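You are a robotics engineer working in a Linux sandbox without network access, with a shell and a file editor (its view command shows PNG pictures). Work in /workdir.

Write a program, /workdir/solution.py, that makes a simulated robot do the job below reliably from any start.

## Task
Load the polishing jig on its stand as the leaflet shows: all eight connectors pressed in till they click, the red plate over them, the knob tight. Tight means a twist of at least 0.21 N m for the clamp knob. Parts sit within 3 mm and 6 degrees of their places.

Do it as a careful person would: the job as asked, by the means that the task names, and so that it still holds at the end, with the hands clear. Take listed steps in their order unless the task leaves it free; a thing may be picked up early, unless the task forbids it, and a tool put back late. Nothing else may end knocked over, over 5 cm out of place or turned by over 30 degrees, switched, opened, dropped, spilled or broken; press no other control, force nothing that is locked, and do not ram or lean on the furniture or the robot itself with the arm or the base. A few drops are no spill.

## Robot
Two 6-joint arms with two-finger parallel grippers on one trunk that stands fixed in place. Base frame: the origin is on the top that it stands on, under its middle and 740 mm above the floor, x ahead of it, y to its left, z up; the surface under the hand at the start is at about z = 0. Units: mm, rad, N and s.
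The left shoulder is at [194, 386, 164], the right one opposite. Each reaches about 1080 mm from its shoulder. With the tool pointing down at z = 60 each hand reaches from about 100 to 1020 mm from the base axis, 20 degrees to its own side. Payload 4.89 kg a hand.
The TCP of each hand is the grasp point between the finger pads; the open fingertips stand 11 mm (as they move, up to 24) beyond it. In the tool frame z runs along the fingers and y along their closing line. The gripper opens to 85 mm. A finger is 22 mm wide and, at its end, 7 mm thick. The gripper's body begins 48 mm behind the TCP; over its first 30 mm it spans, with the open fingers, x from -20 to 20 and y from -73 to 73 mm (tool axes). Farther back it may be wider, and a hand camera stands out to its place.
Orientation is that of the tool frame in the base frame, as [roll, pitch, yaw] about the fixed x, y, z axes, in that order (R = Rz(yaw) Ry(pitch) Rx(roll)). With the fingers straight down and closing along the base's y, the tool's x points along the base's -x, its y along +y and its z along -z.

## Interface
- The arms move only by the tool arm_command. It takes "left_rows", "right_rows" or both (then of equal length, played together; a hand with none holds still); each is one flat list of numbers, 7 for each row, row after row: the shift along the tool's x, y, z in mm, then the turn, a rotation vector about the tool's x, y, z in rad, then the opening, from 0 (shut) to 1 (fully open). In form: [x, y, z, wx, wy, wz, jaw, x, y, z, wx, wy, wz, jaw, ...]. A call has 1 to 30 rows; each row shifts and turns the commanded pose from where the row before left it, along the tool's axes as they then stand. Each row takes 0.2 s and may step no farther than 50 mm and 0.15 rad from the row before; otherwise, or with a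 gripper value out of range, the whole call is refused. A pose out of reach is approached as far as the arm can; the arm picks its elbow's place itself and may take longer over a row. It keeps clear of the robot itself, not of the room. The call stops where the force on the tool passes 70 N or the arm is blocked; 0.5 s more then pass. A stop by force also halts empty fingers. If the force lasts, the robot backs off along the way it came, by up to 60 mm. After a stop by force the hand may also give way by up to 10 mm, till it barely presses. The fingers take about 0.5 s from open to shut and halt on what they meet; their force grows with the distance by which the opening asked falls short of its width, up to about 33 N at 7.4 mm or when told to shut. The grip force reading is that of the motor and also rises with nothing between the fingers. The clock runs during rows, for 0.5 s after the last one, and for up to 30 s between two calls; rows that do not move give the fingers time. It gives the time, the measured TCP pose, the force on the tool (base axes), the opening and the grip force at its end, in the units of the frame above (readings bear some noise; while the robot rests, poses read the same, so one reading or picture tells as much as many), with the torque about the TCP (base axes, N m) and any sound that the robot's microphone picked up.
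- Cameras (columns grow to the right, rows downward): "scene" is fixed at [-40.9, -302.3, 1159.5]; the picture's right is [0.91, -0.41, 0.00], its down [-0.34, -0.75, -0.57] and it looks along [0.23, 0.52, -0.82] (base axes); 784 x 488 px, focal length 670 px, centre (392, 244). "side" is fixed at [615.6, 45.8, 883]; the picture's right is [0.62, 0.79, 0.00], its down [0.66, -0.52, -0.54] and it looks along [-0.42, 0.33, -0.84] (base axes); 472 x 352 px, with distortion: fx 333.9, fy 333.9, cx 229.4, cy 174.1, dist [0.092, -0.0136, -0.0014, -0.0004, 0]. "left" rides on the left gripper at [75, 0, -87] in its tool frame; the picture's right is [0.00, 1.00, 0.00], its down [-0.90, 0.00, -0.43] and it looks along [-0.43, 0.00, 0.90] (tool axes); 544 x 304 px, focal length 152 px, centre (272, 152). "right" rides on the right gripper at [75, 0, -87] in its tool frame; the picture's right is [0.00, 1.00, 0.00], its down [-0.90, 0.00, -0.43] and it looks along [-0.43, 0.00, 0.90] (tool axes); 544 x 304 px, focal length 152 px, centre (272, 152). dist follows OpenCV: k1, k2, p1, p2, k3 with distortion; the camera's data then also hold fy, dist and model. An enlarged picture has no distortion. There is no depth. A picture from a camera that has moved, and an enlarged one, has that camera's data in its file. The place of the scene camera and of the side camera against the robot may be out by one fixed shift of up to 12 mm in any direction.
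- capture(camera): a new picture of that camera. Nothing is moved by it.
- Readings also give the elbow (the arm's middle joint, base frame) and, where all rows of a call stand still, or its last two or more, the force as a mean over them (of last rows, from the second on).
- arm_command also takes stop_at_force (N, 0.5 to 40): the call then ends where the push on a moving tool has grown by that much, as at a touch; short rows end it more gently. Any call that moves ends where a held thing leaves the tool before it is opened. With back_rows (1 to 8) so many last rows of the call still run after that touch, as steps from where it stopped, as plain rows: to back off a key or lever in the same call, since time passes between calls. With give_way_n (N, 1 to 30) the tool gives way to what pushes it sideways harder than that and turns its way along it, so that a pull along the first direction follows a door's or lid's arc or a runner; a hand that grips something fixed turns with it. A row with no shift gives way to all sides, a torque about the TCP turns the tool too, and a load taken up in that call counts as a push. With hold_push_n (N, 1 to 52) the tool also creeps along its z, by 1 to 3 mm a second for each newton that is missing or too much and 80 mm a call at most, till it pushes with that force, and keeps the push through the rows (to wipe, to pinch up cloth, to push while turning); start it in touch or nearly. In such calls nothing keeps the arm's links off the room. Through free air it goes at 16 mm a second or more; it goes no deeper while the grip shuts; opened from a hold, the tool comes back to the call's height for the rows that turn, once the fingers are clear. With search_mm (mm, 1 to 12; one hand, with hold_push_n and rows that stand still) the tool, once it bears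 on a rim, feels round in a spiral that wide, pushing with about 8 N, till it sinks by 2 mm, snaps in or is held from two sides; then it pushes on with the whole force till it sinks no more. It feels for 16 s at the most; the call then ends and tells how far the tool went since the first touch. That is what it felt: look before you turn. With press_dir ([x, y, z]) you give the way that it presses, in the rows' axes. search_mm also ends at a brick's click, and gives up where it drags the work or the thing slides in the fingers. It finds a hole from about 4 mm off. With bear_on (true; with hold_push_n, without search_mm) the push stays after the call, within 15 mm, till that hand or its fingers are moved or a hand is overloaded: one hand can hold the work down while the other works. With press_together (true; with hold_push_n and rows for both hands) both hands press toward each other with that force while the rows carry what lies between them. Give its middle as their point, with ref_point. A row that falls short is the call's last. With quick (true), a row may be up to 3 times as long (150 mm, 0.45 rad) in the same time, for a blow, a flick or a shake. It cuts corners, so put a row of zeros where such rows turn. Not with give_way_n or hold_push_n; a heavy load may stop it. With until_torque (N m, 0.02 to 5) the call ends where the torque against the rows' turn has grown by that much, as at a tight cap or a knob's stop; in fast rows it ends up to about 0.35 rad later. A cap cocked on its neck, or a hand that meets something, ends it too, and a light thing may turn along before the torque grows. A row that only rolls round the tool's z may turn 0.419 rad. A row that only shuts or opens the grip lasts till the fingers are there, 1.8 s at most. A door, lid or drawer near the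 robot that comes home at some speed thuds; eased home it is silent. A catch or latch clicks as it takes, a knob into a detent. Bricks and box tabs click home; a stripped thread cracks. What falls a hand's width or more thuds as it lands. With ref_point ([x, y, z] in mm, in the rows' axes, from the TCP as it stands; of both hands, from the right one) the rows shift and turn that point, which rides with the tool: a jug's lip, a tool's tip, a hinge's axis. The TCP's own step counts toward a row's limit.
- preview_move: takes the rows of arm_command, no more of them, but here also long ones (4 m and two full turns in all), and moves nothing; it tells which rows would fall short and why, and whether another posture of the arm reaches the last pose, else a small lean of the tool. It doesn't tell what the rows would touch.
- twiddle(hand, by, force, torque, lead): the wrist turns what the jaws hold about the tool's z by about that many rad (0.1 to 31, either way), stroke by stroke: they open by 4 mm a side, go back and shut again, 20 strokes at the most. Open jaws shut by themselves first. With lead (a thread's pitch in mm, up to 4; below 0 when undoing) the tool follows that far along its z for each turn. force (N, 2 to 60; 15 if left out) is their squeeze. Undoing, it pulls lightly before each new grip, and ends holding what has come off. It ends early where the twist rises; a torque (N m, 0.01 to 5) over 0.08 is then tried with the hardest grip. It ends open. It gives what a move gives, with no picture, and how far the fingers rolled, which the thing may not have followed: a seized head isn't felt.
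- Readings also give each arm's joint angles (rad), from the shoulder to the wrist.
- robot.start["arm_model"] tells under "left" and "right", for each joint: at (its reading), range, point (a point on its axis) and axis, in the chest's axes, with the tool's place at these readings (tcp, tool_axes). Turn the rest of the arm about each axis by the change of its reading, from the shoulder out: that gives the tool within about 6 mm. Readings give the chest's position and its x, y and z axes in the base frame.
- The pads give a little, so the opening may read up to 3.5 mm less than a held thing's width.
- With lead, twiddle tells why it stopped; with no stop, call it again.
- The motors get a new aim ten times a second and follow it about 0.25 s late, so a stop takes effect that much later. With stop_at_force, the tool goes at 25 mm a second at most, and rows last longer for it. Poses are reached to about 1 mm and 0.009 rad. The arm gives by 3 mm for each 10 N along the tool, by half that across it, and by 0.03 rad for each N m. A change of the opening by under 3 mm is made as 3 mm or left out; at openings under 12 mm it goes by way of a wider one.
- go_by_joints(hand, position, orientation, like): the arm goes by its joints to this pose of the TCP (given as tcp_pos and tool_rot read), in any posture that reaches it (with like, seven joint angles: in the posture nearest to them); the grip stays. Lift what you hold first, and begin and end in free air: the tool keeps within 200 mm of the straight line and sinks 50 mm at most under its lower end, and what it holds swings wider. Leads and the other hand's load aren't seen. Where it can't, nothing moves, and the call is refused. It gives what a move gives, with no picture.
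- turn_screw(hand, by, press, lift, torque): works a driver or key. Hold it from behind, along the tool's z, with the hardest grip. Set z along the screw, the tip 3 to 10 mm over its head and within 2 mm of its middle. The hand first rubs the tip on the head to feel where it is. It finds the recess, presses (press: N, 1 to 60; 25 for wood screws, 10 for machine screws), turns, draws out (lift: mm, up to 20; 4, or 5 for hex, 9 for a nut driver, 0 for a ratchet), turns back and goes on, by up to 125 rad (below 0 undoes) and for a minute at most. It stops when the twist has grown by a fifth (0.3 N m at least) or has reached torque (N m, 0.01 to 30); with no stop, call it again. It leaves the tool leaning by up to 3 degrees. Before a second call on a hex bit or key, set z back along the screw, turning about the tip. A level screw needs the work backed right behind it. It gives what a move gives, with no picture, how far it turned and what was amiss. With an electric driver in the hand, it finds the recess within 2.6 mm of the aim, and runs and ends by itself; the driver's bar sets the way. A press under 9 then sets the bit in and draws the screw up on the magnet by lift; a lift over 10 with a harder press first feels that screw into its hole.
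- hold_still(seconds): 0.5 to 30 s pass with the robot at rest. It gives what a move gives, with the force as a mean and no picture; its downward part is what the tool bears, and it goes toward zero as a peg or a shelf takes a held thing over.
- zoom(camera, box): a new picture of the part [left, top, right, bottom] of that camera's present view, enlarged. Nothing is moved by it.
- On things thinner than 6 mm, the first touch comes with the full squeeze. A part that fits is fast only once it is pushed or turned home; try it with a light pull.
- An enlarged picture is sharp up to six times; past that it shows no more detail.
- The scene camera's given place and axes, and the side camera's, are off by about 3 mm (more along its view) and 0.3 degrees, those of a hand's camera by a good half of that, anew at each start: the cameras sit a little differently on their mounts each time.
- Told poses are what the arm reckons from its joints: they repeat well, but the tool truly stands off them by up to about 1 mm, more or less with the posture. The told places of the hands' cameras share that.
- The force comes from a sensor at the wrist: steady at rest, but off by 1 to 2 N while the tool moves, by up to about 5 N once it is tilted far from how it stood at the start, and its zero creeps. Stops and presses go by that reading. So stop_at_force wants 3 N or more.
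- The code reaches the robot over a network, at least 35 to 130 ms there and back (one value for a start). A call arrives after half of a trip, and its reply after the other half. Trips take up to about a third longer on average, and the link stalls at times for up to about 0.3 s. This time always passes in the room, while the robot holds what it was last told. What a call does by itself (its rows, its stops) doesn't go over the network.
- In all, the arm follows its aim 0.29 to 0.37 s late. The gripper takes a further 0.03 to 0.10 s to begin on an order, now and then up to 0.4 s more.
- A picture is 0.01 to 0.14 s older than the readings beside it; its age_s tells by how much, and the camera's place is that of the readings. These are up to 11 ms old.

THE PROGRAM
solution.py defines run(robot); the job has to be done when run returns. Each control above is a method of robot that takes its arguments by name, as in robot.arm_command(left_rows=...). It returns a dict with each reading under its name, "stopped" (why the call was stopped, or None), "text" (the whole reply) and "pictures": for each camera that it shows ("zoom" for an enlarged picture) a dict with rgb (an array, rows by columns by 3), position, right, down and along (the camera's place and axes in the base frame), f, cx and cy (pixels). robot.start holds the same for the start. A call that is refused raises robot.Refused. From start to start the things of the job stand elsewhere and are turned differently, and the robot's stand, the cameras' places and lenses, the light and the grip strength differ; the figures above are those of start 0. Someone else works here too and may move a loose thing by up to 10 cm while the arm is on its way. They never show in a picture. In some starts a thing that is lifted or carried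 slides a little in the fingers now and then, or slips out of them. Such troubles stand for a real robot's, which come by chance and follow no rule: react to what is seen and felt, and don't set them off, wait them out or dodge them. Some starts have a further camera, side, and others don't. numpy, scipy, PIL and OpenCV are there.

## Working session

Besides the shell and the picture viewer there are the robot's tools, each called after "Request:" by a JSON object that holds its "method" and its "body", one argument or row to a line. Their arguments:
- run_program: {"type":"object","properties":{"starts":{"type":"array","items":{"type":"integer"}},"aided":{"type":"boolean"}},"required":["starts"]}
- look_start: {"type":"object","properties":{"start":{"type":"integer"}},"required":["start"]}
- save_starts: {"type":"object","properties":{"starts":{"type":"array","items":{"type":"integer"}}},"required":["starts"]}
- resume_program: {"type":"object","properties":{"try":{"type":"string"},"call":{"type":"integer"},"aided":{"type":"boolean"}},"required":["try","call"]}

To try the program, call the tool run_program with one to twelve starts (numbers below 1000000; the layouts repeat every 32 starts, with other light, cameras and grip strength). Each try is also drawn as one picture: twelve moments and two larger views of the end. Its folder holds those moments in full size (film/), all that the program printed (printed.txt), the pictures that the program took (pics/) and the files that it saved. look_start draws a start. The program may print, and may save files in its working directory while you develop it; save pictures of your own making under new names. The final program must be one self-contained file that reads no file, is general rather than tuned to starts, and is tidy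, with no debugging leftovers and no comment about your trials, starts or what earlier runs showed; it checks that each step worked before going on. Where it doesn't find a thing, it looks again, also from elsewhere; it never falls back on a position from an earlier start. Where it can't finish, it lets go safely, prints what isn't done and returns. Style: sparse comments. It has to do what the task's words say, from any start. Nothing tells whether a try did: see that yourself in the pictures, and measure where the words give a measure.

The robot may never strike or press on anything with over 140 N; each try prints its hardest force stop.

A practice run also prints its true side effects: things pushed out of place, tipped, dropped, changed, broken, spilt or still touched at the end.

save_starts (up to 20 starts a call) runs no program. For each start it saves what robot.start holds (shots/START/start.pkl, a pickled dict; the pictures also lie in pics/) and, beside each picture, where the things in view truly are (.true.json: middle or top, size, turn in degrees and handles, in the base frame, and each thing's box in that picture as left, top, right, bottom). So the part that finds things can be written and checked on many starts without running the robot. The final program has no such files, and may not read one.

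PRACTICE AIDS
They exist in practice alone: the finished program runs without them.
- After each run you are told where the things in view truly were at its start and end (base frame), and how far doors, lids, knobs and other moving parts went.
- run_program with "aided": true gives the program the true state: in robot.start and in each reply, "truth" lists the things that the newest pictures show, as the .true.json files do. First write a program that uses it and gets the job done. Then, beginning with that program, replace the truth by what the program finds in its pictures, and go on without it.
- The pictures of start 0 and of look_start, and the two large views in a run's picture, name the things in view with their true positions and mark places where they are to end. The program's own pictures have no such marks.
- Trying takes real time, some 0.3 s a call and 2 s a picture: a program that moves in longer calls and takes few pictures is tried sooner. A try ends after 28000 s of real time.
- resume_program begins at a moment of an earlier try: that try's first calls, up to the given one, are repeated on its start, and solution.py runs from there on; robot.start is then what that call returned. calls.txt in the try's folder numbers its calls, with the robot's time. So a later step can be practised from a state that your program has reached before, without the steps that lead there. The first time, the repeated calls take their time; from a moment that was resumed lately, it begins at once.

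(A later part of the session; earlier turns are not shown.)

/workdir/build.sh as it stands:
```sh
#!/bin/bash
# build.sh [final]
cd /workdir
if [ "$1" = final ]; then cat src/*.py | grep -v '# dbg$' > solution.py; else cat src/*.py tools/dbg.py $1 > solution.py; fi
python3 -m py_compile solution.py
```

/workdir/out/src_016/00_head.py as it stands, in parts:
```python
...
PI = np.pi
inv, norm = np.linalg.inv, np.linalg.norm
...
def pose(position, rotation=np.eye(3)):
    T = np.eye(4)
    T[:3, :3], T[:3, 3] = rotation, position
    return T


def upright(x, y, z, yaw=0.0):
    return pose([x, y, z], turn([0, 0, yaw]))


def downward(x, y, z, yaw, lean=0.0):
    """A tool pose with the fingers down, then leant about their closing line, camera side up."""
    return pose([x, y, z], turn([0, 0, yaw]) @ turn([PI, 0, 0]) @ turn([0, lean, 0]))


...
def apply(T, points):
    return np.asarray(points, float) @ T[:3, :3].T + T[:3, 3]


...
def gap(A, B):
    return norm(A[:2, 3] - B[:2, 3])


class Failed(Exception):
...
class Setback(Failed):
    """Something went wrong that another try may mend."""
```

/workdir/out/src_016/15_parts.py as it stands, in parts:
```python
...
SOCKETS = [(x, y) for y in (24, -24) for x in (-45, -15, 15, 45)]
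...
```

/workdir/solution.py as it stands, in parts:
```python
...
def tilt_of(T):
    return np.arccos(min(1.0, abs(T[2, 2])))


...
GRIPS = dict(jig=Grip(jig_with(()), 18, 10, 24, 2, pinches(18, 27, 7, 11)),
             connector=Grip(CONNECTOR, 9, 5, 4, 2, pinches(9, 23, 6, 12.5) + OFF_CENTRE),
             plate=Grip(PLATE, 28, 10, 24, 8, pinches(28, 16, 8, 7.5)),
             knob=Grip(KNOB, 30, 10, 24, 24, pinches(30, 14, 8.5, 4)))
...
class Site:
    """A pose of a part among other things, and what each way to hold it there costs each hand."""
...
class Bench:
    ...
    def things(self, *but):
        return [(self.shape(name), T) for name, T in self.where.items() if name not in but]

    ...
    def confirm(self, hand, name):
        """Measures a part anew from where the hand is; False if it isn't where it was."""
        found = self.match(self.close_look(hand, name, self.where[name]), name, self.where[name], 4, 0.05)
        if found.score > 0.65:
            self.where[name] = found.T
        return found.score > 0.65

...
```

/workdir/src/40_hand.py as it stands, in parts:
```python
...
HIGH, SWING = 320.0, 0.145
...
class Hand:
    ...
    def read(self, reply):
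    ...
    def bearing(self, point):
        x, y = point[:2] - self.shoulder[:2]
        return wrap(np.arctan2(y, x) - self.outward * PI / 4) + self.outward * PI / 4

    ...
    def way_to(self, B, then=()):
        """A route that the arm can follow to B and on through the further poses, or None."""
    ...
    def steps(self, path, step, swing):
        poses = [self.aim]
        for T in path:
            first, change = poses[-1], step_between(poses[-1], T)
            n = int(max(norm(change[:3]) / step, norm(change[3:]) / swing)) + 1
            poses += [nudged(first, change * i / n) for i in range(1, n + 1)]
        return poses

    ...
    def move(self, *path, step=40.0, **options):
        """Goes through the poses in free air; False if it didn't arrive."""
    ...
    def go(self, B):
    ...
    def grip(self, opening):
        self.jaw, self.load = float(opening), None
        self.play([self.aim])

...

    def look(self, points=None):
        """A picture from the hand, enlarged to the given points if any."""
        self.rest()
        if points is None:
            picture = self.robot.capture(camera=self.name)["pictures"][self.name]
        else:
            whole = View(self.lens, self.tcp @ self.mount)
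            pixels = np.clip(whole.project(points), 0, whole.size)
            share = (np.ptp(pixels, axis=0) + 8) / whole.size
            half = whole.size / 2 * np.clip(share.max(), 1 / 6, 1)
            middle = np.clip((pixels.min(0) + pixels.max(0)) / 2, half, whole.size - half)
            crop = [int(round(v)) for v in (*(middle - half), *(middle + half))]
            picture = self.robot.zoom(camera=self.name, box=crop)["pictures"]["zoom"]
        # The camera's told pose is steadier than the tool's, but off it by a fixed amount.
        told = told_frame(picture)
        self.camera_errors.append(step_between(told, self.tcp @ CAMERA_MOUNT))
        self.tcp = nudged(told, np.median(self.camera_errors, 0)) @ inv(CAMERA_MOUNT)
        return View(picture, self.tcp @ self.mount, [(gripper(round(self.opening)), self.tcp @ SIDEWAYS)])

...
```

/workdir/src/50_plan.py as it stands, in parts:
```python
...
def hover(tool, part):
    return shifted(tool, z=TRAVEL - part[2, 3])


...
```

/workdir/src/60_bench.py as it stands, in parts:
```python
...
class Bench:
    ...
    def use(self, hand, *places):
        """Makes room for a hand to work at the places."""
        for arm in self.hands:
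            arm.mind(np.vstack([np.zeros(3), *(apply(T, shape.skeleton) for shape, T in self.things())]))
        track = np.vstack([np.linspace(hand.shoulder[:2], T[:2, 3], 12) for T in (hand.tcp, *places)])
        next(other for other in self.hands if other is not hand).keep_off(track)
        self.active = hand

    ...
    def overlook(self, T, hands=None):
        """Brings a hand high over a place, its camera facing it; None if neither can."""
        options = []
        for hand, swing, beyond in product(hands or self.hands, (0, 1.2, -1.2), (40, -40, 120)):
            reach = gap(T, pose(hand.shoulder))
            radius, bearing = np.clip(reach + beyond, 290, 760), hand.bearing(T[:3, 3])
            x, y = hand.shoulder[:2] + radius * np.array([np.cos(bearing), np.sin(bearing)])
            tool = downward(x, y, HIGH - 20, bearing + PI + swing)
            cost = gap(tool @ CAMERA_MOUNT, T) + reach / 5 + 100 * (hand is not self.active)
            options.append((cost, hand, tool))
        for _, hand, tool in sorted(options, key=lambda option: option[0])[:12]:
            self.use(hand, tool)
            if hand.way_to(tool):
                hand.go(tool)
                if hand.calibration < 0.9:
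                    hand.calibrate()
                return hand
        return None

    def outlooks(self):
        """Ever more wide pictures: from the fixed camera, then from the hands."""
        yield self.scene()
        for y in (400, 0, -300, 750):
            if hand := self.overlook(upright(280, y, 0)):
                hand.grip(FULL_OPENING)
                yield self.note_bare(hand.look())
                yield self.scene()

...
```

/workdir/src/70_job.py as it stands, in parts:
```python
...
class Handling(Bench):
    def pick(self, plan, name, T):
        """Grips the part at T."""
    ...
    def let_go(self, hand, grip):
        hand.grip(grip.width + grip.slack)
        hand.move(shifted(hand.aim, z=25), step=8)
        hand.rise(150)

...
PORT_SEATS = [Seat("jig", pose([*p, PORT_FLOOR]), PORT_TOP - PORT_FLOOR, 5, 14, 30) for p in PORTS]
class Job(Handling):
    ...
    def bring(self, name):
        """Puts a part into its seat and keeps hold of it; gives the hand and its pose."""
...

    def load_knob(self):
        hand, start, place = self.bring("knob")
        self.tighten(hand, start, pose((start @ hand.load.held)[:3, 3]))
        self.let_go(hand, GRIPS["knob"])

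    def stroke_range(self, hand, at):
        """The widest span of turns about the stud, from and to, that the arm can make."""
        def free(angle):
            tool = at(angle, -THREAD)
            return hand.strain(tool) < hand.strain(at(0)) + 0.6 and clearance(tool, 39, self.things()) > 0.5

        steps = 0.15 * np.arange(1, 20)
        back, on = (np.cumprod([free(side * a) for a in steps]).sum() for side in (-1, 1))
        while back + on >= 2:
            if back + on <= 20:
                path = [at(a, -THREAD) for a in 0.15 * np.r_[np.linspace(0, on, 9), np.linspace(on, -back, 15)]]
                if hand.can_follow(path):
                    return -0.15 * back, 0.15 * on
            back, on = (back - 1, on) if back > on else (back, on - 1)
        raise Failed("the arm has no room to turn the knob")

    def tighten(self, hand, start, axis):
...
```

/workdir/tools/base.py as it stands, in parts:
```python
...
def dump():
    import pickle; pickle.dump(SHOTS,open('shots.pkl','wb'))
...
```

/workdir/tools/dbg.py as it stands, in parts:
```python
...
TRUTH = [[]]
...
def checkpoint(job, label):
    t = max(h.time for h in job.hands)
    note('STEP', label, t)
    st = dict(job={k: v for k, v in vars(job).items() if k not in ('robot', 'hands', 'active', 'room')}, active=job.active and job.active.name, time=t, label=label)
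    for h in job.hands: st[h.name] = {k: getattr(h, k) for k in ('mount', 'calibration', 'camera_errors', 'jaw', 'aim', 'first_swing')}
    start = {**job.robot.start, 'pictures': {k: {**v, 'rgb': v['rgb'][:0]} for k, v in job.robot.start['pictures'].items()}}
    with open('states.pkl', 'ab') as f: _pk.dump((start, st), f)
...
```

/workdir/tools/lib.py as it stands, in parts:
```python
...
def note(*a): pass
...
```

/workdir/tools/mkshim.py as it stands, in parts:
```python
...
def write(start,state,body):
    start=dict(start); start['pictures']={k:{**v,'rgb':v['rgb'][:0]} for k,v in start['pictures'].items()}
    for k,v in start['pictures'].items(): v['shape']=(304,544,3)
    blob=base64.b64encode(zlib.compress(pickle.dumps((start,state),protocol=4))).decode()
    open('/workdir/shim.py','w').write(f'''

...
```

```bash
cd /workdir && python3 - <<'E'
import pickle,numpy as np
st=pickle.load(open('out/stands.pkl','rb'))
C=np.array([(198,-198),(300,-80),(300,320),(300,420),(250,470),(250,570)])
st={s:C[np.linalg.norm(C-np.array(st[s][:2]),axis=1).argmin()] for s in range(32)}
pickle.dump(st,open('out/stands.pkl','wb'))
F={s:pickle.load(open(f'shots/{s}/start.pkl','rb'))['pictures']['scene']['f'] for s in range(32)}
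P={s:tuple(pickle.load(open(f'shots/{s}/start.pkl','rb'))['pictures']['scene']['position']) for s in range(32)}
print(len(set(P.values())), P[0])
open('tools/which.py','w').write(f"\n\n_POS = {dict((tuple(map(float,v)),k) for k,v in P.items())!r}\ndef which(robot): return _POS.get(tuple(map(float, robot.start['pictures']['scene']['position'])))\n")
E
cat > src/65_stray.py <<'E'
E
python3 - <<'E'
p='/workdir/src/60_bench.py'; s=open(p).read()
s=s.replace('''    def outlooks(self):''','''    def views_round(self, hand, T):
        """Enlarged pictures of a place from three sides."""
        reach, views = gap(T, pose(hand.shoulder)), []
        for beyond, aside in ((150, 0), (10, 130), (10, -130)):
            tool = hand.lookout(reach + beyond, hand.bearing(T[:3, 3]) + aside / max(reach, 220))
            self.use(hand, tool)
            if hand.way_to(tool):
                hand.go(tool)
                views.append(hand.look(T[:3, 3] + list(product((-50, 50), (-50, 50), (-20, 30)))))
        return views

    def outlooks(self):''')
s=s.replace('''            radius, bearing = np.clip(reach + beyond, 290, 760), hand.bearing(T[:3, 3])
            x, y = hand.shoulder[:2] + radius * np.array([np.cos(bearing), np.sin(bearing)])
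            tool = downward(x, y, HIGH - 20, bearing + PI + swing)
''','''            tool = hand.lookout(reach + beyond, hand.bearing(T[:3, 3]), swing)
''')
open(p,'w').write(s)
p='/workdir/src/40_hand.py'; s=open(p).read()
s=s.replace('''    def look(self, points=None):''','''    def lookout(self, radius, bearing, yaw=0.0):
        """A pose high over the bench, the camera facing away from the base unless turned by yaw."""
        return upright(*self.shoulder[:2], 0, bearing) @ downward(np.clip(radius, 290, 760), 0, HIGH - 20, PI + yaw)

    def look(self, points=None):''')
open(p,'w').write(s)
E
cat > exp3.py <<'E'


def _things(): return TRUTH[0]['things'] if isinstance(TRUTH[0], dict) else TRUTH[0]
DROPS = {0: [(0.0, 0), (0.5, 1), (1.0, 0), (0.8, 1)], 1: [(0.15, 1), (0.45, 1), (0.9, 0), (0.7, 0)],
         11: [(0.1, 0), (0.6, 1), (0.85, 1), (0.3, 1)], 12: [(0.25, 1), (0.95, 1), (0.65, 1), (0.4, 0)]}
def sabotage(job, hand, place):
    todo = DROPS.get(which(job.robot))
    if not todo or hand.load.name != 'connector': return
    share, moving = todo.pop(0)
    path = hand.steps(hand.way_to(hover(place @ inv(hand.load.held), place)), 20, SWING)
    d = np.r_[0, np.cumsum([gap(a, b) for a, b in zip(path, path[1:])])]
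    k = max(1, int(np.searchsorted(d, share * d[-1] - 1e-3)))
    if moving:
        rows = np.array(hand.rows(path[1:k + 4], 40, .15)); rows[max(0, k - 1):, 6] = 22 / 85
        for i in range(0, len(rows), 30): hand.read(job.robot.arm_command(**{hand.name + '_rows': rows[i:i + 30].ravel().tolist()}))
        hand.aim = hand.tcp
    else: hand.move(*path[1:k + 1])
    job.lost = path[k] @ hand.load.held
    hand.grip(22)
    raise Setback('slipped')
def slipped(job, step):
    if which(job.robot) not in DROPS:
        if step.__name__ != 'load_connector': return
        job.lost = job.active.tcp
    job.active.grip(85)
    hand = job.overlook(job.lost); wide = hand.look()
    known = [apply(job.where['holder'], [*SOCKETS[k], 44]) for k in job.sockets] + job.__dict__.setdefault('old', [])
    L = [t for t in _things() if t['name'] == 'unpolished connector' and min(norm(t['centre'] - p) for p in known) > 6]
    note('STRAY', job.lost, [{k: v for k, v in t.items() if k not in ('name', 'box')} for t in L])
    if L:
        t = min(L, key=lambda t: norm(t['centre'] - job.lost[:3, 3])); job.old.append(np.array(t['centre']))
        views = job.views_round(hand, pose(np.array(t['centre']) * [1, 1, 0] + [5, -5, 25]))
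        with open('strays.pkl', 'ab') as f:
            _pk.dump(dict(wide=wide.n, views=[v.n for v in views], truth=t, all=_things(), lost=job.lost, where=dict(job.where), sockets=job.sockets, ports=job.ports), f)
    checkpoint(job, 'slipped')
    if not DROPS.get(which(job.robot)): raise Failed('connector slipped')
_run3 = run
def run(robot):
    if which(robot) == 18:
        for k in (2, 4, 0): PORT_SEATS[k].force, PORT_SEATS[k].firm = 3, 0
    _run3(robot)
E
./build.sh "tools/which.py exp3.py" && (python3 tools/t_plan.py 14 4 & python3 tools/t_plan.py 7 17; wait)
```

```text
32 (np.float64(-40.9), np.float64(-302.3), np.float64(1159.5))
14 Jr:+0.00/0.04 r2:+0.00/0.14 r6:+0.00/0.11 r3:+0.00/0.04 r4:+0.00/0.13 r5:+0.00/0.13 r0:+0.00/0.03 r1:+0.00/0.13 r7:+0.10/0.13 Pr:-0.20/0.23 Kr:+0.20/0.29 33
7 Jl:+0.00/0.04 l2:-0.10/0.22 l3:-0.10/0.27 l1:+0.10/0.24 l4:+0.00/0.13 l0:+0.10/0.13 l7:-0.10/0.14 l6:-0.10/0.27 l5:+0.26*/0.29 Pl:+0.00/0.01 Kl:-0.65/0.82 47
4 Jr:+0.00/0.02 r2:+0.10/0.20 r6:-0.10/0.22 r3:-0.10/0.26 r4:-0.10/0.33 r5:+0.26*/0.44 r0:+0.30/0.44 r1:+0.30*/0.50 r7:-0.26*/0.44 Pr:-0.30/0.38 Kr:+0.00/0.00 33
17 Jr:-0.30/0.39 r2:+0.00/0.14 r6:+0.00/0.10 r3:+0.00/0.04 r4:+0.00/0.13 r5:+0.00/0.13 r0:+0.00/0.03 r1:+0.00/0.14 r7:+0.10/0.13 Pr:-0.50/0.54 Kr:+0.00/0.00 21
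```

```bash
cd /workdir && python3 - <<'E'
p='/workdir/src/70_job.py'; s=open(p).read()
a=s.index('    def load_knob('); b=s.index('    def stroke_range(')
s=s[:a]+'''    def load_knob(self):
        grip = GRIPS["knob"]
        hand, start, _ = self.bring("knob")
        knob = pose((start @ hand.load.held)[:3, 3])
        if tilt_of(start) > 0.25:
            self.let_go(hand, grip)
            site = Site(self, grip, knob, self.things())
            plan = self.plan([site], [site])
            hand = plan.hand
            hand.go(hover(knob @ plan.grasp, knob))
            self.confirm(hand, "jig")
            knob = pose([*self.where["jig"][:2, 3], knob[2, 3]])
            self.pick(plan, "knob", knob)
            start = hand.aim
        self.tighten(hand, start, knob)
        self.let_go(hand, grip)

'''+s[b:]
open(p,'w').write(s)
E
./build.sh "tools/which.py exp3.py" && python3 -m pyflakes solution.py 2>/dev/null | head
```

```text
(no output)
```

Request:
{"method": "run_program", "body": {
  "starts": [3,9,17,4,7,18,0,1,11,12],
  "aided": true
}}

```text
start 3: the program ran to its end; ended at 337 s after 260 calls; force stops 0; side effects: none; picture: runs/017_start3/film.png
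truly, at the start (base frame, mm): eight-port jig middle [228.0, 702.0, 34.0], turned 64.0 degrees; hold-down plate middle [374.0, 670.0, 11.0], turned -83.0 degrees; clamp knob middle [299.0, 577.0, 10.0], turned 7.0 degrees; unpolished connector middle [317.0, 285.0, 44.0], turned -122.0 degrees; unpolished connector middle [301.0, 260.0, 44.0], turned -122.0 degrees; unpolished connector middle [285.0, 234.0, 44.0], turned -122.0 degrees; unpolished connector middle [269.0, 209.0, 44.0], turned -122.0 degrees; unpolished connector middle [357.0, 259.0, 44.0], turned -122.0 degrees; unpolished connector middle [341.0, 234.0, 44.0], turned -122.0 degrees; unpolished connector middle [325.0, 209.0, 44.0], turned -122.0 degrees; unpolished connector middle [309.0, 183.0, 44.0], turned -122.0 degrees; clamp bar middle [370.0, -75.0, 10.0], turned -89.0 degrees; plug saddle middle [290.0, -75.0, 18.0], turned -92.0 degrees; connector holder middle [313.0, 234.0, 13.0], turned -122.0 degrees; plug saddle middle [205.0, -75.0, 18.0], turned -88.0 degrees; leaflet middle [569.0, -320.0, 133.0], turned -90.0 degrees
truly, at the end (base frame, mm): eight-port jig middle [250.0, 470.0, 56.0], turned -90.0 degrees; hold-down plate middle [374.0, 670.0, 11.0], turned -83.0 degrees; clamp knob middle [299.0, 577.0, 10.0], turned 7.0 degrees; unpolished connector middle [365.0, 501.0, 4.0], turned -12.0 degrees; unpolished connector middle [301.0, 259.0, 44.0], turned -122.0 degrees; unpolished connector middle [285.0, 234.0, 44.0], turned -122.0 degrees; unpolished connector middle [250.0, 430.0, 58.0], turned 90.0 degrees; unpolished connector middle [357.0, 259.0, 44.0], turned -122.0 degrees; unpolished connector middle [222.0, 499.0, 59.0], turned 90.0 degrees; unpolished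 connector middle [222.0, 442.0, 58.0], turned 90.0 degrees; unpolished connector middle [210.0, 470.0, 59.0], turned 90.0 degrees; fixture base middle [250.0, -320.0, 57.0], turned -90.0 degrees; connector holder middle [313.0, 234.0, 13.0], turned -122.0 degrees; leaflet middle [566.0, 494.0, 133.0], turned -92.0 degrees; leaflet middle [569.0, -320.0, 133.0], turned -90.0 degrees; orange field plug middle [352.0, -490.0, 14.0], turned -88.0 degrees
Not done: connector slipped

start 9: the program ran to its end; ended at 991 s after 737 calls; force stops 0; side effects: none; picture: runs/017_start9/film.png
truly, at the start (base frame, mm): eight-port jig middle [149.0, 631.0, 34.0], turned -149.0 degrees; hold-down plate middle [376.0, 679.0, 11.0], turned -47.0 degrees; clamp knob middle [364.0, 479.0, 10.0], turned -47.0 degrees; unpolished connector middle [205.0, 350.0, 44.0], turned -88.0 degrees; unpolished connector middle [206.0, 320.0, 44.0], turned -88.0 degrees; unpolished connector middle [208.0, 290.0, 44.0], turned -88.0 degrees; unpolished connector middle [209.0, 260.0, 44.0], turned -88.0 degrees; unpolished connector middle [253.0, 352.0, 44.0], turned -88.0 degrees; unpolished connector middle [254.0, 322.0, 44.0], turned -88.0 degrees; unpolished connector middle [256.0, 292.0, 44.0], turned -88.0 degrees; unpolished connector middle [257.0, 262.0, 44.0], turned -88.0 degrees; clamp bar middle [370.0, -75.0, 10.0], turned -89.0 degrees; plug saddle middle [290.0, -75.0, 18.0], turned -92.0 degrees; plug saddle middle [205.0, -75.0, 18.0], turned -88.0 degrees; leaflet middle [569.0, -320.0, 133.0], turned -90.0 degrees; connector holder middle [231.0, 306.0, 13.0], turned -88.0 degrees
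truly, at the end (base frame, mm): eight-port jig middle [250.0, 470.0, 56.0], turned 89.0 degrees; hold-down plate middle [250.0, 470.0, 66.0], turned 89.0 degrees; clamp knob middle [250.0, 470.0, 87.0], turned 81.0 degrees; unpolished connector middle [279.0, 498.0, 58.0], turned 89.0 degrees; unpolished connector middle [290.0, 469.0, 58.0], turned 89.0 degrees; unpolished connector middle [251.0, 510.0, 58.0], turned 89.0 degrees; unpolished connector middle [222.0, 498.0, 58.0], turned -90.0 degrees; unpolished connector middle [278.0, 441.0, 58.0], turned -90.0 degrees; unpolished connector middle [222.0, 442.0, 58.0], turned -91.0 degrees; unpolished connector middle [210.0, 470.0, 58.0], turned -90.0 degrees; unpolished connector middle [250.0, 430.0, 58.0], turned -91.0 degrees; connector holder middle [231.0, 306.0, 13.0], turned -88.0 degrees; fixture base middle [250.0, -320.0, 57.0], turned -90.0 degrees; leaflet middle [569.0, -320.0, 133.0], turned -90.0 degrees; leaflet middle [573.0, 451.0, 133.0], turned -90.0 degrees; orange field plug middle [352.0, -490.0, 14.0], turned -88.0 degrees

start 17: the program ran to its end; ended at 925 s after 735 calls; force stops 0; side effects: none; picture: runs/017_start17/film.png
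truly, at the start (base frame, mm): eight-port jig middle [12.0, -264.0, 34.0], turned 131.0 degrees; hold-down plate middle [97.0, 151.0, 11.0], turned -48.0 degrees; clamp knob middle [398.0, -409.0, 10.0], turned -77.0 degrees; unpolished connector middle [367.0, -253.0, 44.0], turned -45.0 degrees; unpolished connector middle [388.0, -275.0, 44.0], turned -45.0 degrees; unpolished connector middle [409.0, -296.0, 44.0], turned -45.0 degrees; unpolished connector middle [430.0, -317.0, 44.0], turned -45.0 degrees; unpolished connector middle [401.0, -219.0, 44.0], turned -45.0 degrees; unpolished connector middle [422.0, -241.0, 44.0], turned -45.0 degrees; unpolished connector middle [443.0, -262.0, 44.0], turned -45.0 degrees; unpolished connector middle [464.0, -283.0, 44.0], turned -45.0 degrees; leaflet middle [448.0, -25.0, 133.0], turned -43.0 degrees; plug saddle middle [552.0, -615.0, 18.0], turned -43.0 degrees; connector holder middle [415.0, -268.0, 13.0], turned -45.0 degrees; plug saddle middle [612.0, -555.0, 18.0], turned -47.0 degrees; leaflet middle [570.0, 344.0, 133.0], turned 135.0 degrees
truly, at the end (base frame, mm): eight-port jig middle [198.0, -198.0, 56.0], turned 134.0 degrees; hold-down plate middle [198.0, -198.0, 66.0], turned 44.0 degrees; clamp knob middle [198.0, -198.0, 87.0], turned -54.0 degrees; unpolished connector middle [198.0, -158.0, 58.0], turned -46.0 degrees; unpolished connector middle [170.0, -169.0, 58.0], turned -46.0 degrees; unpolished connector middle [226.0, -226.0, 58.0], turned -45.0 degrees; unpolished connector middle [198.0, -238.0, 58.0], turned 135.0 degrees; unpolished connector middle [169.0, -226.0, 58.0], turned 134.0 degrees; unpolished connector middle [227.0, -170.0, 58.0], turned -45.0 degrees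; unpolished connector middle [158.0, -198.0, 58.0], turned -45.0 degrees; unpolished connector middle [238.0, -198.0, 58.0], turned -46.0 degrees; connector holder middle [415.0, -268.0, 13.0], turned -45.0 degrees; leaflet middle [448.0, -25.0, 133.0], turned -43.0 degrees; leaflet middle [570.0, 344.0, 133.0], turned 135.0 degrees

start 4: the program ran to its end; ended at 334 s after 273 calls; force stops 0; side effects: none; picture: runs/017_start4/film.png
truly, at the start (base frame, mm): eight-port jig middle [83.0, -99.0, 34.0], turned -125.0 degrees; hold-down plate middle [76.0, 109.0, 11.0], turned 130.0 degrees; clamp knob middle [296.0, -160.0, 10.0], turned 68.0 degrees; unpolished connector middle [207.0, -345.0, 44.0], turned -65.0 degrees; unpolished connector middle [219.0, -373.0, 44.0], turned -65.0 degrees; unpolished connector middle [232.0, -400.0, 44.0], turned -65.0 degrees; unpolished connector middle [244.0, -427.0, 44.0], turned -65.0 degrees; unpolished connector middle [250.0, -325.0, 44.0], turned -65.0 degrees; unpolished connector middle [263.0, -353.0, 44.0], turned -65.0 degrees; unpolished connector middle [275.0, -380.0, 44.0], turned -65.0 degrees; unpolished connector middle [288.0, -407.0, 44.0], turned -65.0 degrees; leaflet middle [418.0, -30.0, 133.0], turned -47.0 degrees; leaflet middle [570.0, 344.0, 133.0], turned 135.0 degrees
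truly, at the end (base frame, mm): eight-port jig middle [198.0, -198.0, 56.0], turned 135.0 degrees; hold-down plate middle [76.0, 109.0, 11.0], turned 130.0 degrees; clamp knob middle [296.0, -160.0, 10.0], turned 68.0 degrees; unpolished connector middle [207.0, -345.0, 44.0], turned -65.0 degrees; unpolished connector middle [219.0, -373.0, 44.0], turned -65.0 degrees; unpolished connector middle [232.0, -400.0, 44.0], turned -65.0 degrees; unpolished connector middle [244.0, -427.0, 44.0], turned -65.0 degrees; unpolished connector middle [250.0, -325.0, 44.0], turned -66.0 degrees; unpolished connector middle [198.0, -238.0, 58.0], turned -45.0 degrees; unpolished connector middle [227.0, -170.0, 58.0], turned 135.0 degrees; unpolished connector middle [170.0, -226.0, 58.0], turned -45.0 degrees; connector holder middle [247.0, -376.0, 13.0], turned -65.0 degrees; leaflet middle [570.0, 344.0, 133.0], turned 135.0 degrees; plug saddle middle [552.0, -615.0, 18.0], turned -43.0 degrees; plug saddle middle [612.0, -555.0, 18.0], turned -47.0 degrees; leaflet middle [418.0, -30.0, 133.0], turned -47.0 degrees
Not done: connector slipped

start 7: the program crashed; ended at 440 s after 351 calls; force stops 0; side effects: none; picture: runs/017_start7/film.png
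truly, at the start (base frame, mm): eight-port jig middle [153.0, 672.0, 34.0], turned 146.0 degrees; hold-down plate middle [428.0, 507.0, 11.0], turned 58.0 degrees; clamp knob middle [199.0, 389.0, 10.0], turned -151.0 degrees; unpolished connector middle [207.0, 284.0, 44.0], turned -86.0 degrees; unpolished connector middle [210.0, 254.0, 44.0], turned -86.0 degrees; unpolished connector middle [212.0, 224.0, 44.0], turned -86.0 degrees; unpolished connector middle [214.0, 194.0, 44.0], turned -86.0 degrees; unpolished connector middle [255.0, 287.0, 44.0], turned -86.0 degrees; unpolished connector middle [258.0, 257.0, 44.0], turned -86.0 degrees; unpolished connector middle [260.0, 228.0, 44.0], turned -86.0 degrees; unpolished connector middle [262.0, 198.0, 44.0], turned -86.0 degrees; clamp bar middle [420.0, -125.0, 10.0], turned -89.0 degrees; plug saddle middle [340.0, -125.0, 18.0], turned -92.0 degrees; plug saddle middle [255.0, -125.0, 18.0], turned -88.0 degrees
truly, at the end (base frame, mm): eight-port jig middle [300.0, 420.0, 56.0], turned 90.0 degrees; hold-down plate middle [428.0, 507.0, 11.0], turned 58.0 degrees; clamp knob middle [199.0, 389.0, 10.0], turned -151.0 degrees; unpolished connector middle [326.0, 414.0, 40.0], turned -159.0 degrees; unpolished connector middle [340.0, 420.0, 58.0], turned 90.0 degrees; unpolished connector middle [300.0, 461.0, 58.0], turned 90.0 degrees; unpolished connector middle [272.0, 392.0, 59.0], turned -90.0 degrees; unpolished connector middle [328.0, 448.0, 58.0], turned -90.0 degrees; unpolished connector middle [300.0, 381.0, 58.0], turned 90.0 degrees; unpolished connector middle [260.0, 420.0, 58.0], turned 90.0 degrees; unpolished connector middle [272.0, 449.0, 59.0], turned -90.0 degrees;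 fixture base middle [300.0, -370.0, 57.0], turned -90.0 degrees; leaflet middle [624.0, 431.0, 133.0], turned -91.0 degrees; plug saddle middle [340.0, -125.0, 18.0], turned -92.0 degrees; connector holder middle [235.0, 241.0, 13.0], turned -86.0 degrees; plug saddle middle [255.0, -125.0, 18.0], turned -88.0 degrees
Traceback (most recent call last):
  File "solution.py", line 1414, in attempt
    return step()
  File "solution.py", line 1309, in load_connector
    self.feel_in(hand, PORT_SEATS[port], plan.spin)
    ~~~~~~~~~~~~^^^^^^^^^^^^^^^^^^^^^^^^^^^^^^^^^^^
  File "solution.py", line 1191, in feel_in
    hand.move(shifted(goal, z=min(seat.rim + 2.5, hand.aim[2, 3] - goal[2, 3])), step=5, stop_at_force=6)
    ~~~~~~~~~^^^^^^^^^^^^^^^^^^^^^^^^^^^^^^^^^^^^^^^^^^^^^^^^^^^^^^^^^^^^^^^^^^^^^^^^^^^^^^^^^^^^^^^^^^^^
  File "solution.py", line 719, in move
    self.check_hold()
    ~~~~~~~~~~~~~~~^^
  File "solution.py", line 725, in check_hold
    raise Setback(f"the {name} slipped out of the fingers")
<run_path>.Setback: the connector slipped out of the fingers

During handling of the above exception, another exception occurred:

Traceback (most recent call last):
  File "solution.py", line 1556, in run
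    _run3(robot)
    ~~~~~^^^^^^^
  File "solution.py", line 1509, in run
    def run(robot): _run2(_Spy(robot))
                    ~~~~~^^^^^^^^^^^^^
  File "solution.py", line 1475, in run
    try: _run(robot)
         ~~~~^^^^^^^
  File "solution.py", line 1437, in run
    job.work()
    ~~~~~~~~^^
  File "solution.py", line 1427, in work
    self.attempt(step)
    ~~~~~~~~~~~~^^^^^^
  File "solution.py", line 1419, in attempt
    if 'slipped' in str(reason): slipped(self, step)  # dbg
                                 ~~~~~~~^^^^^^^^^^^^
  File "solution.py", line 1543, in slipped
    L = [t for t in _things() if t['name'] == 'unpolished connector' and min(norm(t['centre'] - p) for p in known) > 6]
                                                                         ~~~^^^^^^^^^^^^^^^^^^^^^^^^^^^^^^^^^^^^^^
ValueError: min() iterable argument is empty

start 18: the program ran to its end; ended at 1375 s after 1430 calls; force stops 0; side effects: none; picture: runs/017_start18/film.png
truly, at the start (base frame, mm): eight-port jig middle [292.0, 196.0, 34.0], turned 37.0 degrees; hold-down plate middle [420.0, -113.0, 11.0], turned 71.0 degrees; clamp knob middle [144.0, -305.0, 10.0], turned -47.0 degrees; unpolished connector middle [308.0, -257.0, 44.0], turned -104.0 degrees; unpolished connector middle [301.0, -286.0, 44.0], turned -104.0 degrees; unpolished connector middle [293.0, -315.0, 44.0], turned -104.0 degrees; unpolished connector middle [286.0, -344.0, 44.0], turned -104.0 degrees; unpolished connector middle [355.0, -268.0, 44.0], turned -104.0 degrees; unpolished connector middle [347.0, -297.0, 44.0], turned -104.0 degrees; unpolished connector middle [340.0, -327.0, 44.0], turned -104.0 degrees; unpolished connector middle [332.0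, -356.0, 44.0], turned -104.0 degrees; leaflet middle [628.0, -84.0, 133.0], turned -90.0 degrees; clamp bar middle [420.0, -625.0, 10.0], turned -89.0 degrees; plug saddle middle [340.0, -625.0, 18.0], turned -92.0 degrees; plug saddle middle [255.0, -625.0, 18.0], turned -88.0 degrees; leaflet middle [619.0, -870.0, 133.0], turned -90.0 degrees
truly, at the end (base frame, mm): eight-port jig middle [300.0, -80.0, 56.0], turned 90.0 degrees; hold-down plate middle [420.0, -113.0, 11.0], turned 71.0 degrees; clamp knob middle [144.0, -305.0, 10.0], turned -47.0 degrees; unpolished connector middle [308.0, -257.0, 44.0], turned -104.0 degrees; unpolished connector middle [300.0, -286.0, 44.0], turned -104.0 degrees; unpolished connector middle [293.0, -315.0, 44.0], turned -104.0 degrees; unpolished connector middle [286.0, -344.0, 44.0], turned -104.0 degrees; unpolished connector middle [355.0, -268.0, 44.0], turned -104.0 degrees; unpolished connector middle [347.0, -297.0, 44.0], turned -104.0 degrees; unpolished connector middle [340.0, -327.0, 44.0], turned -104.0 degrees; unpolished connector middle [332.0, -356.0, 44.0], turned -104.0 degrees; connector holder middle [320.0, -306.0, 13.0], turned -104.0 degrees; plug saddle middle [340.0, -625.0, 18.0], turned -92.0 degrees; plug saddle middle [255.0, -625.0, 18.0], turned -88.0 degrees; leaflet middle [628.0, -84.0, 133.0], turned -90.0 degrees; clamp bar middle [420.0, -625.0, 10.0], turned -89.0 degrees
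Not done: the connector doesn't go into its place

start 0: the program ran to its end; ended at 271 s after 225 calls; force stops 0; side effects: none; picture: runs/017_start0/film.png
truly, at the start (base frame, mm): eight-port jig middle [283.0, 603.0, 34.0], turned -42.0 degrees; hold-down plate middle [423.0, 372.0, 11.0], turned -179.0 degrees; clamp knob middle [434.0, 262.0, 10.0], turned -81.0 degrees; unpolished connector middle [132.0, 268.0, 44.0], turned -70.0 degrees; unpolished connector middle [142.0, 240.0, 44.0], turned -70.0 degrees; unpolished connector middle [153.0, 212.0, 44.0], turned -70.0 degrees; unpolished connector middle [163.0, 184.0, 44.0], turned -70.0 degrees; unpolished connector middle [177.0, 285.0, 44.0], turned -70.0 degrees; unpolished connector middle [187.0, 256.0, 44.0], turned -70.0 degrees; unpolished connector middle [198.0, 228.0, 44.0], turned -70.0 degrees; unpolished connector middle [208.0, 200.0, 44.0], turned -70.0 degrees; leaflet middle [613.0, 309.0, 133.0], turned -89.0 degrees; clamp bar middle [420.0, -225.0, 10.0], turned -89.0 degrees; plug saddle middle [340.0, -225.0, 18.0], turned -92.0 degrees; connector holder middle [170.0, 234.0, 13.0], turned -70.0 degrees; plug saddle middle [255.0, -225.0, 18.0], turned -88.0 degrees
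truly, at the end (base frame, mm): eight-port jig middle [300.0, 320.0, 56.0], turned -90.0 degrees; hold-down plate middle [423.0, 372.0, 11.0], turned -179.0 degrees; clamp knob middle [434.0, 262.0, 10.0], turned -81.0 degrees; unpolished connector middle [132.0, 268.0, 44.0], turned -70.0 degrees; unpolished connector middle [142.0, 240.0, 44.0], turned -70.0 degrees; unpolished connector middle [202.0, 305.0, 5.0], turned -54.0 degrees; unpolished connector middle [162.0, 184.0, 44.0], turned -71.0 degrees; unpolished connector middle [177.0, 285.0, 44.0], turned -70.0 degrees; unpolished connector middle [187.0, 256.0, 44.0], turned -70.0 degrees; unpolished connector middle [174.0, 337.0, 5.0], turned 167.0 degrees; unpolished connector middle [211.0, 256.0, 19.0], turned -50.0 degrees; connector holder middle [170.0, 234.0, 13.0], turned -70.0 degrees; plug saddle middle [340.0, -225.0, 18.0], turned -92.0 degrees; plug saddle middle [255.0, -225.0, 18.0], turned -88.0 degrees; clamp bar middle [420.0, -225.0, 10.0], turned -89.0 degrees; fixture base middle [300.0, -470.0, 57.0], turned -90.0 degrees
Not done: connector slipped

start 1: the program ran to its end; ended at 236 s after 217 calls; force stops 0; side effects: none; picture: runs/017_start1/film.png
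truly, at the start (base frame, mm): eight-port jig middle [194.0, 74.0, 34.0], turned -111.0 degrees; hold-down plate middle [443.0, -192.0, 11.0], turned 173.0 degrees; clamp knob middle [293.0, -190.0, 10.0], turned -109.0 degrees; unpolished connector middle [256.0, -250.0, 44.0], turned -98.0 degrees; unpolished connector middle [252.0, -279.0, 44.0], turned -98.0 degrees; unpolished connector middle [248.0, -309.0, 44.0], turned -98.0 degrees; unpolished connector middle [244.0, -339.0, 44.0], turned -98.0 degrees; unpolished connector middle [304.0, -256.0, 44.0], turned -98.0 degrees; unpolished connector middle [300.0, -286.0, 44.0], turned -98.0 degrees; unpolished connector middle [296.0, -316.0, 44.0], turned -98.0 degrees; unpolished connector middle [291.0, -346.0, 44.0], turned -98.0 degrees; leaflet middle [624.0, -79.0, 133.0], turned -89.0 degrees; clamp bar middle [420.0, -625.0, 10.0], turned -89.0 degrees; plug saddle middle [340.0, -625.0, 18.0], turned -92.0 degrees; plug saddle middle [255.0, -625.0, 18.0], turned -88.0 degrees; leaflet middle [618.0, -870.0, 133.0], turned -90.0 degrees
truly, at the end (base frame, mm): eight-port jig middle [300.0, -80.0, 56.0], turned -90.0 degrees; hold-down plate middle [443.0, -192.0, 11.0], turned 173.0 degrees; clamp knob middle [293.0, -190.0, 10.0], turned -109.0 degrees; unpolished connector middle [256.0, -250.0, 44.0], turned -98.0 degrees; unpolished connector middle [252.0, -279.0, 44.0], turned -98.0 degrees; unpolished connector middle [248.0, -309.0, 44.0], turned -98.0 degrees; unpolished connector middle [244.0, -339.0, 44.0], turned -98.0 degrees; unpolished connector middle [206.0, -107.0, 4.0], turned 163.0 degrees; unpolished connector middle [271.0, -179.0, 8.0], turned -101.0 degrees;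 unpolished connector middle [268.0, -315.0, 20.0], turned -8.0 degrees; unpolished connector middle [291.0, -346.0, 44.0], turned -98.0 degrees; connector holder middle [274.0, -298.0, 13.0], turned -98.0 degrees; leaflet middle [624.0, -79.0, 133.0], turned -89.0 degrees
Not done: the holder has moved

start 11: the program ran to its end; ended at 266 s after 230 calls; force stops 0; side effects: none; picture: runs/017_start11/film.png
truly, at the start (base frame, mm): eight-port jig middle [340.0, 725.0, 34.0], turned 1.0 degrees; hold-down plate middle [134.0, 695.0, 11.0], turned -28.0 degrees; clamp knob middle [349.0, 282.0, 10.0], turned 88.0 degrees; unpolished connector middle [203.0, 378.0, 44.0], turned -99.0 degrees; unpolished connector middle [199.0, 349.0, 44.0], turned -99.0 degrees; unpolished connector middle [194.0, 319.0, 44.0], turned -99.0 degrees; unpolished connector middle [189.0, 290.0, 44.0], turned -99.0 degrees; unpolished connector middle [251.0, 371.0, 44.0], turned -99.0 degrees; unpolished connector middle [246.0, 341.0, 44.0], turned -99.0 degrees; unpolished connector middle [241.0, 312.0, 44.0], turned -99.0 degrees; unpolished connector middle [237.0, 282.0, 44.0], turned -99.0 degrees; clamp bar middle [370.0, 25.0, 10.0], turned -89.0 degrees; plug saddle middle [290.0, 25.0, 18.0], turned -92.0 degrees; leaflet middle [569.0, -220.0, 133.0], turned -90.0 degrees; plug saddle middle [205.0, 25.0, 18.0], turned -88.0 degrees; connector holder middle [220.0, 330.0, 13.0], turned -99.0 degrees
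truly, at the end (base frame, mm): eight-port jig middle [251.0, 570.0, 56.0], turned 90.0 degrees; hold-down plate middle [134.0, 695.0, 11.0], turned -28.0 degrees; clamp knob middle [349.0, 282.0, 10.0], turned 88.0 degrees; unpolished connector middle [203.0, 378.0, 44.0], turned -99.0 degrees; unpolished connector middle [199.0, 349.0, 44.0], turned -99.0 degrees; unpolished connector middle [194.0, 319.0, 44.0], turned -99.0 degrees; unpolished connector middle [189.0, 290.0, 44.0], turned -99.0 degrees; unpolished connector middle [276.0, 418.0, 28.0], turned -95.0 degrees; unpolished connector middle [268.0, 457.0, 28.0], turned -94.0 degrees; unpolished connector middle [286.0, 344.0, 12.0], turned 51.0 degrees; unpolished connector middle [231.0, 452.0, 4.0], turned 2.0 degrees; connector holder middle [220.0, 330.0, 13.0], turned -99.0 degrees; orange field plug middle [352.0, -390.0, 14.0], turned -88.0 degrees; fixture base middle [250.0, -220.0, 57.0], turned -90.0 degrees; leaflet middle [569.0, -220.0, 133.0], turned -90.0 degrees; blue field plug middle [232.0, -389.0, 14.0], turned -87.0 degrees
Not done: connector slipped

start 12: the program ran to its end; ended at 317 s after 266 calls; force stops 0; side effects: none; picture: runs/017_start12/film.png
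truly, at the start (base frame, mm): eight-port jig middle [168.0, 638.0, 34.0], turned 67.0 degrees; hold-down plate middle [343.0, 596.0, 11.0], turned -79.0 degrees; clamp knob middle [298.0, 268.0, 10.0], turned 160.0 degrees; unpolished connector middle [172.0, 310.0, 44.0], turned -112.0 degrees; unpolished connector middle [161.0, 282.0, 44.0], turned -112.0 degrees; unpolished connector middle [149.0, 255.0, 44.0], turned -112.0 degrees; unpolished connector middle [138.0, 227.0, 44.0], turned -112.0 degrees; unpolished connector middle [216.0, 292.0, 44.0], turned -112.0 degrees; unpolished connector middle [205.0, 264.0, 44.0], turned -112.0 degrees; unpolished connector middle [194.0, 237.0, 44.0], turned -112.0 degrees; unpolished connector middle [183.0, 209.0, 44.0], turned -112.0 degrees; plug saddle middle [340.0, -125.0, 18.0], turned -92.0 degrees; clamp bar middle [420.0, -125.0, 10.0], turned -89.0 degrees; plug saddle middle [255.0, -125.0, 18.0], turned -88.0 degrees; connector holder middle [177.0, 259.0, 13.0], turned -112.0 degrees
truly, at the end (base frame, mm): eight-port jig middle [300.0, 420.0, 56.0], turned 90.0 degrees; hold-down plate middle [343.0, 596.0, 11.0], turned -79.0 degrees; clamp knob middle [298.0, 268.0, 10.0], turned 160.0 degrees; unpolished connector middle [172.0, 310.0, 44.0], turned -112.0 degrees; unpolished connector middle [161.0, 282.0, 44.0], turned -112.0 degrees; unpolished connector middle [149.0, 255.0, 44.0], turned -112.0 degrees; unpolished connector middle [138.0, 227.0, 44.0], turned -112.0 degrees; unpolished connector middle [273.0, 321.0, 5.0], turned 109.0 degrees; unpolished connector middle [254.0, 318.0, 13.0], turned -92.0 degrees; unpolished connector middle [256.0, 376.0, 34.0], turned 48.0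 degrees; unpolished connector middle [229.0, 334.0, 28.0], turned -99.0 degrees; connector holder middle [177.0, 259.0, 13.0], turned -112.0 degrees; fixture base middle [300.0, -370.0, 57.0], turned -90.0 degrees; plug saddle middle [340.0, -125.0, 18.0], turned -92.0 degrees; plug saddle middle [255.0, -125.0, 18.0], turned -88.0 degrees; clamp bar middle [420.0, -125.0, 10.0], turned -89.0 degrees
Not done: connector slipped
```

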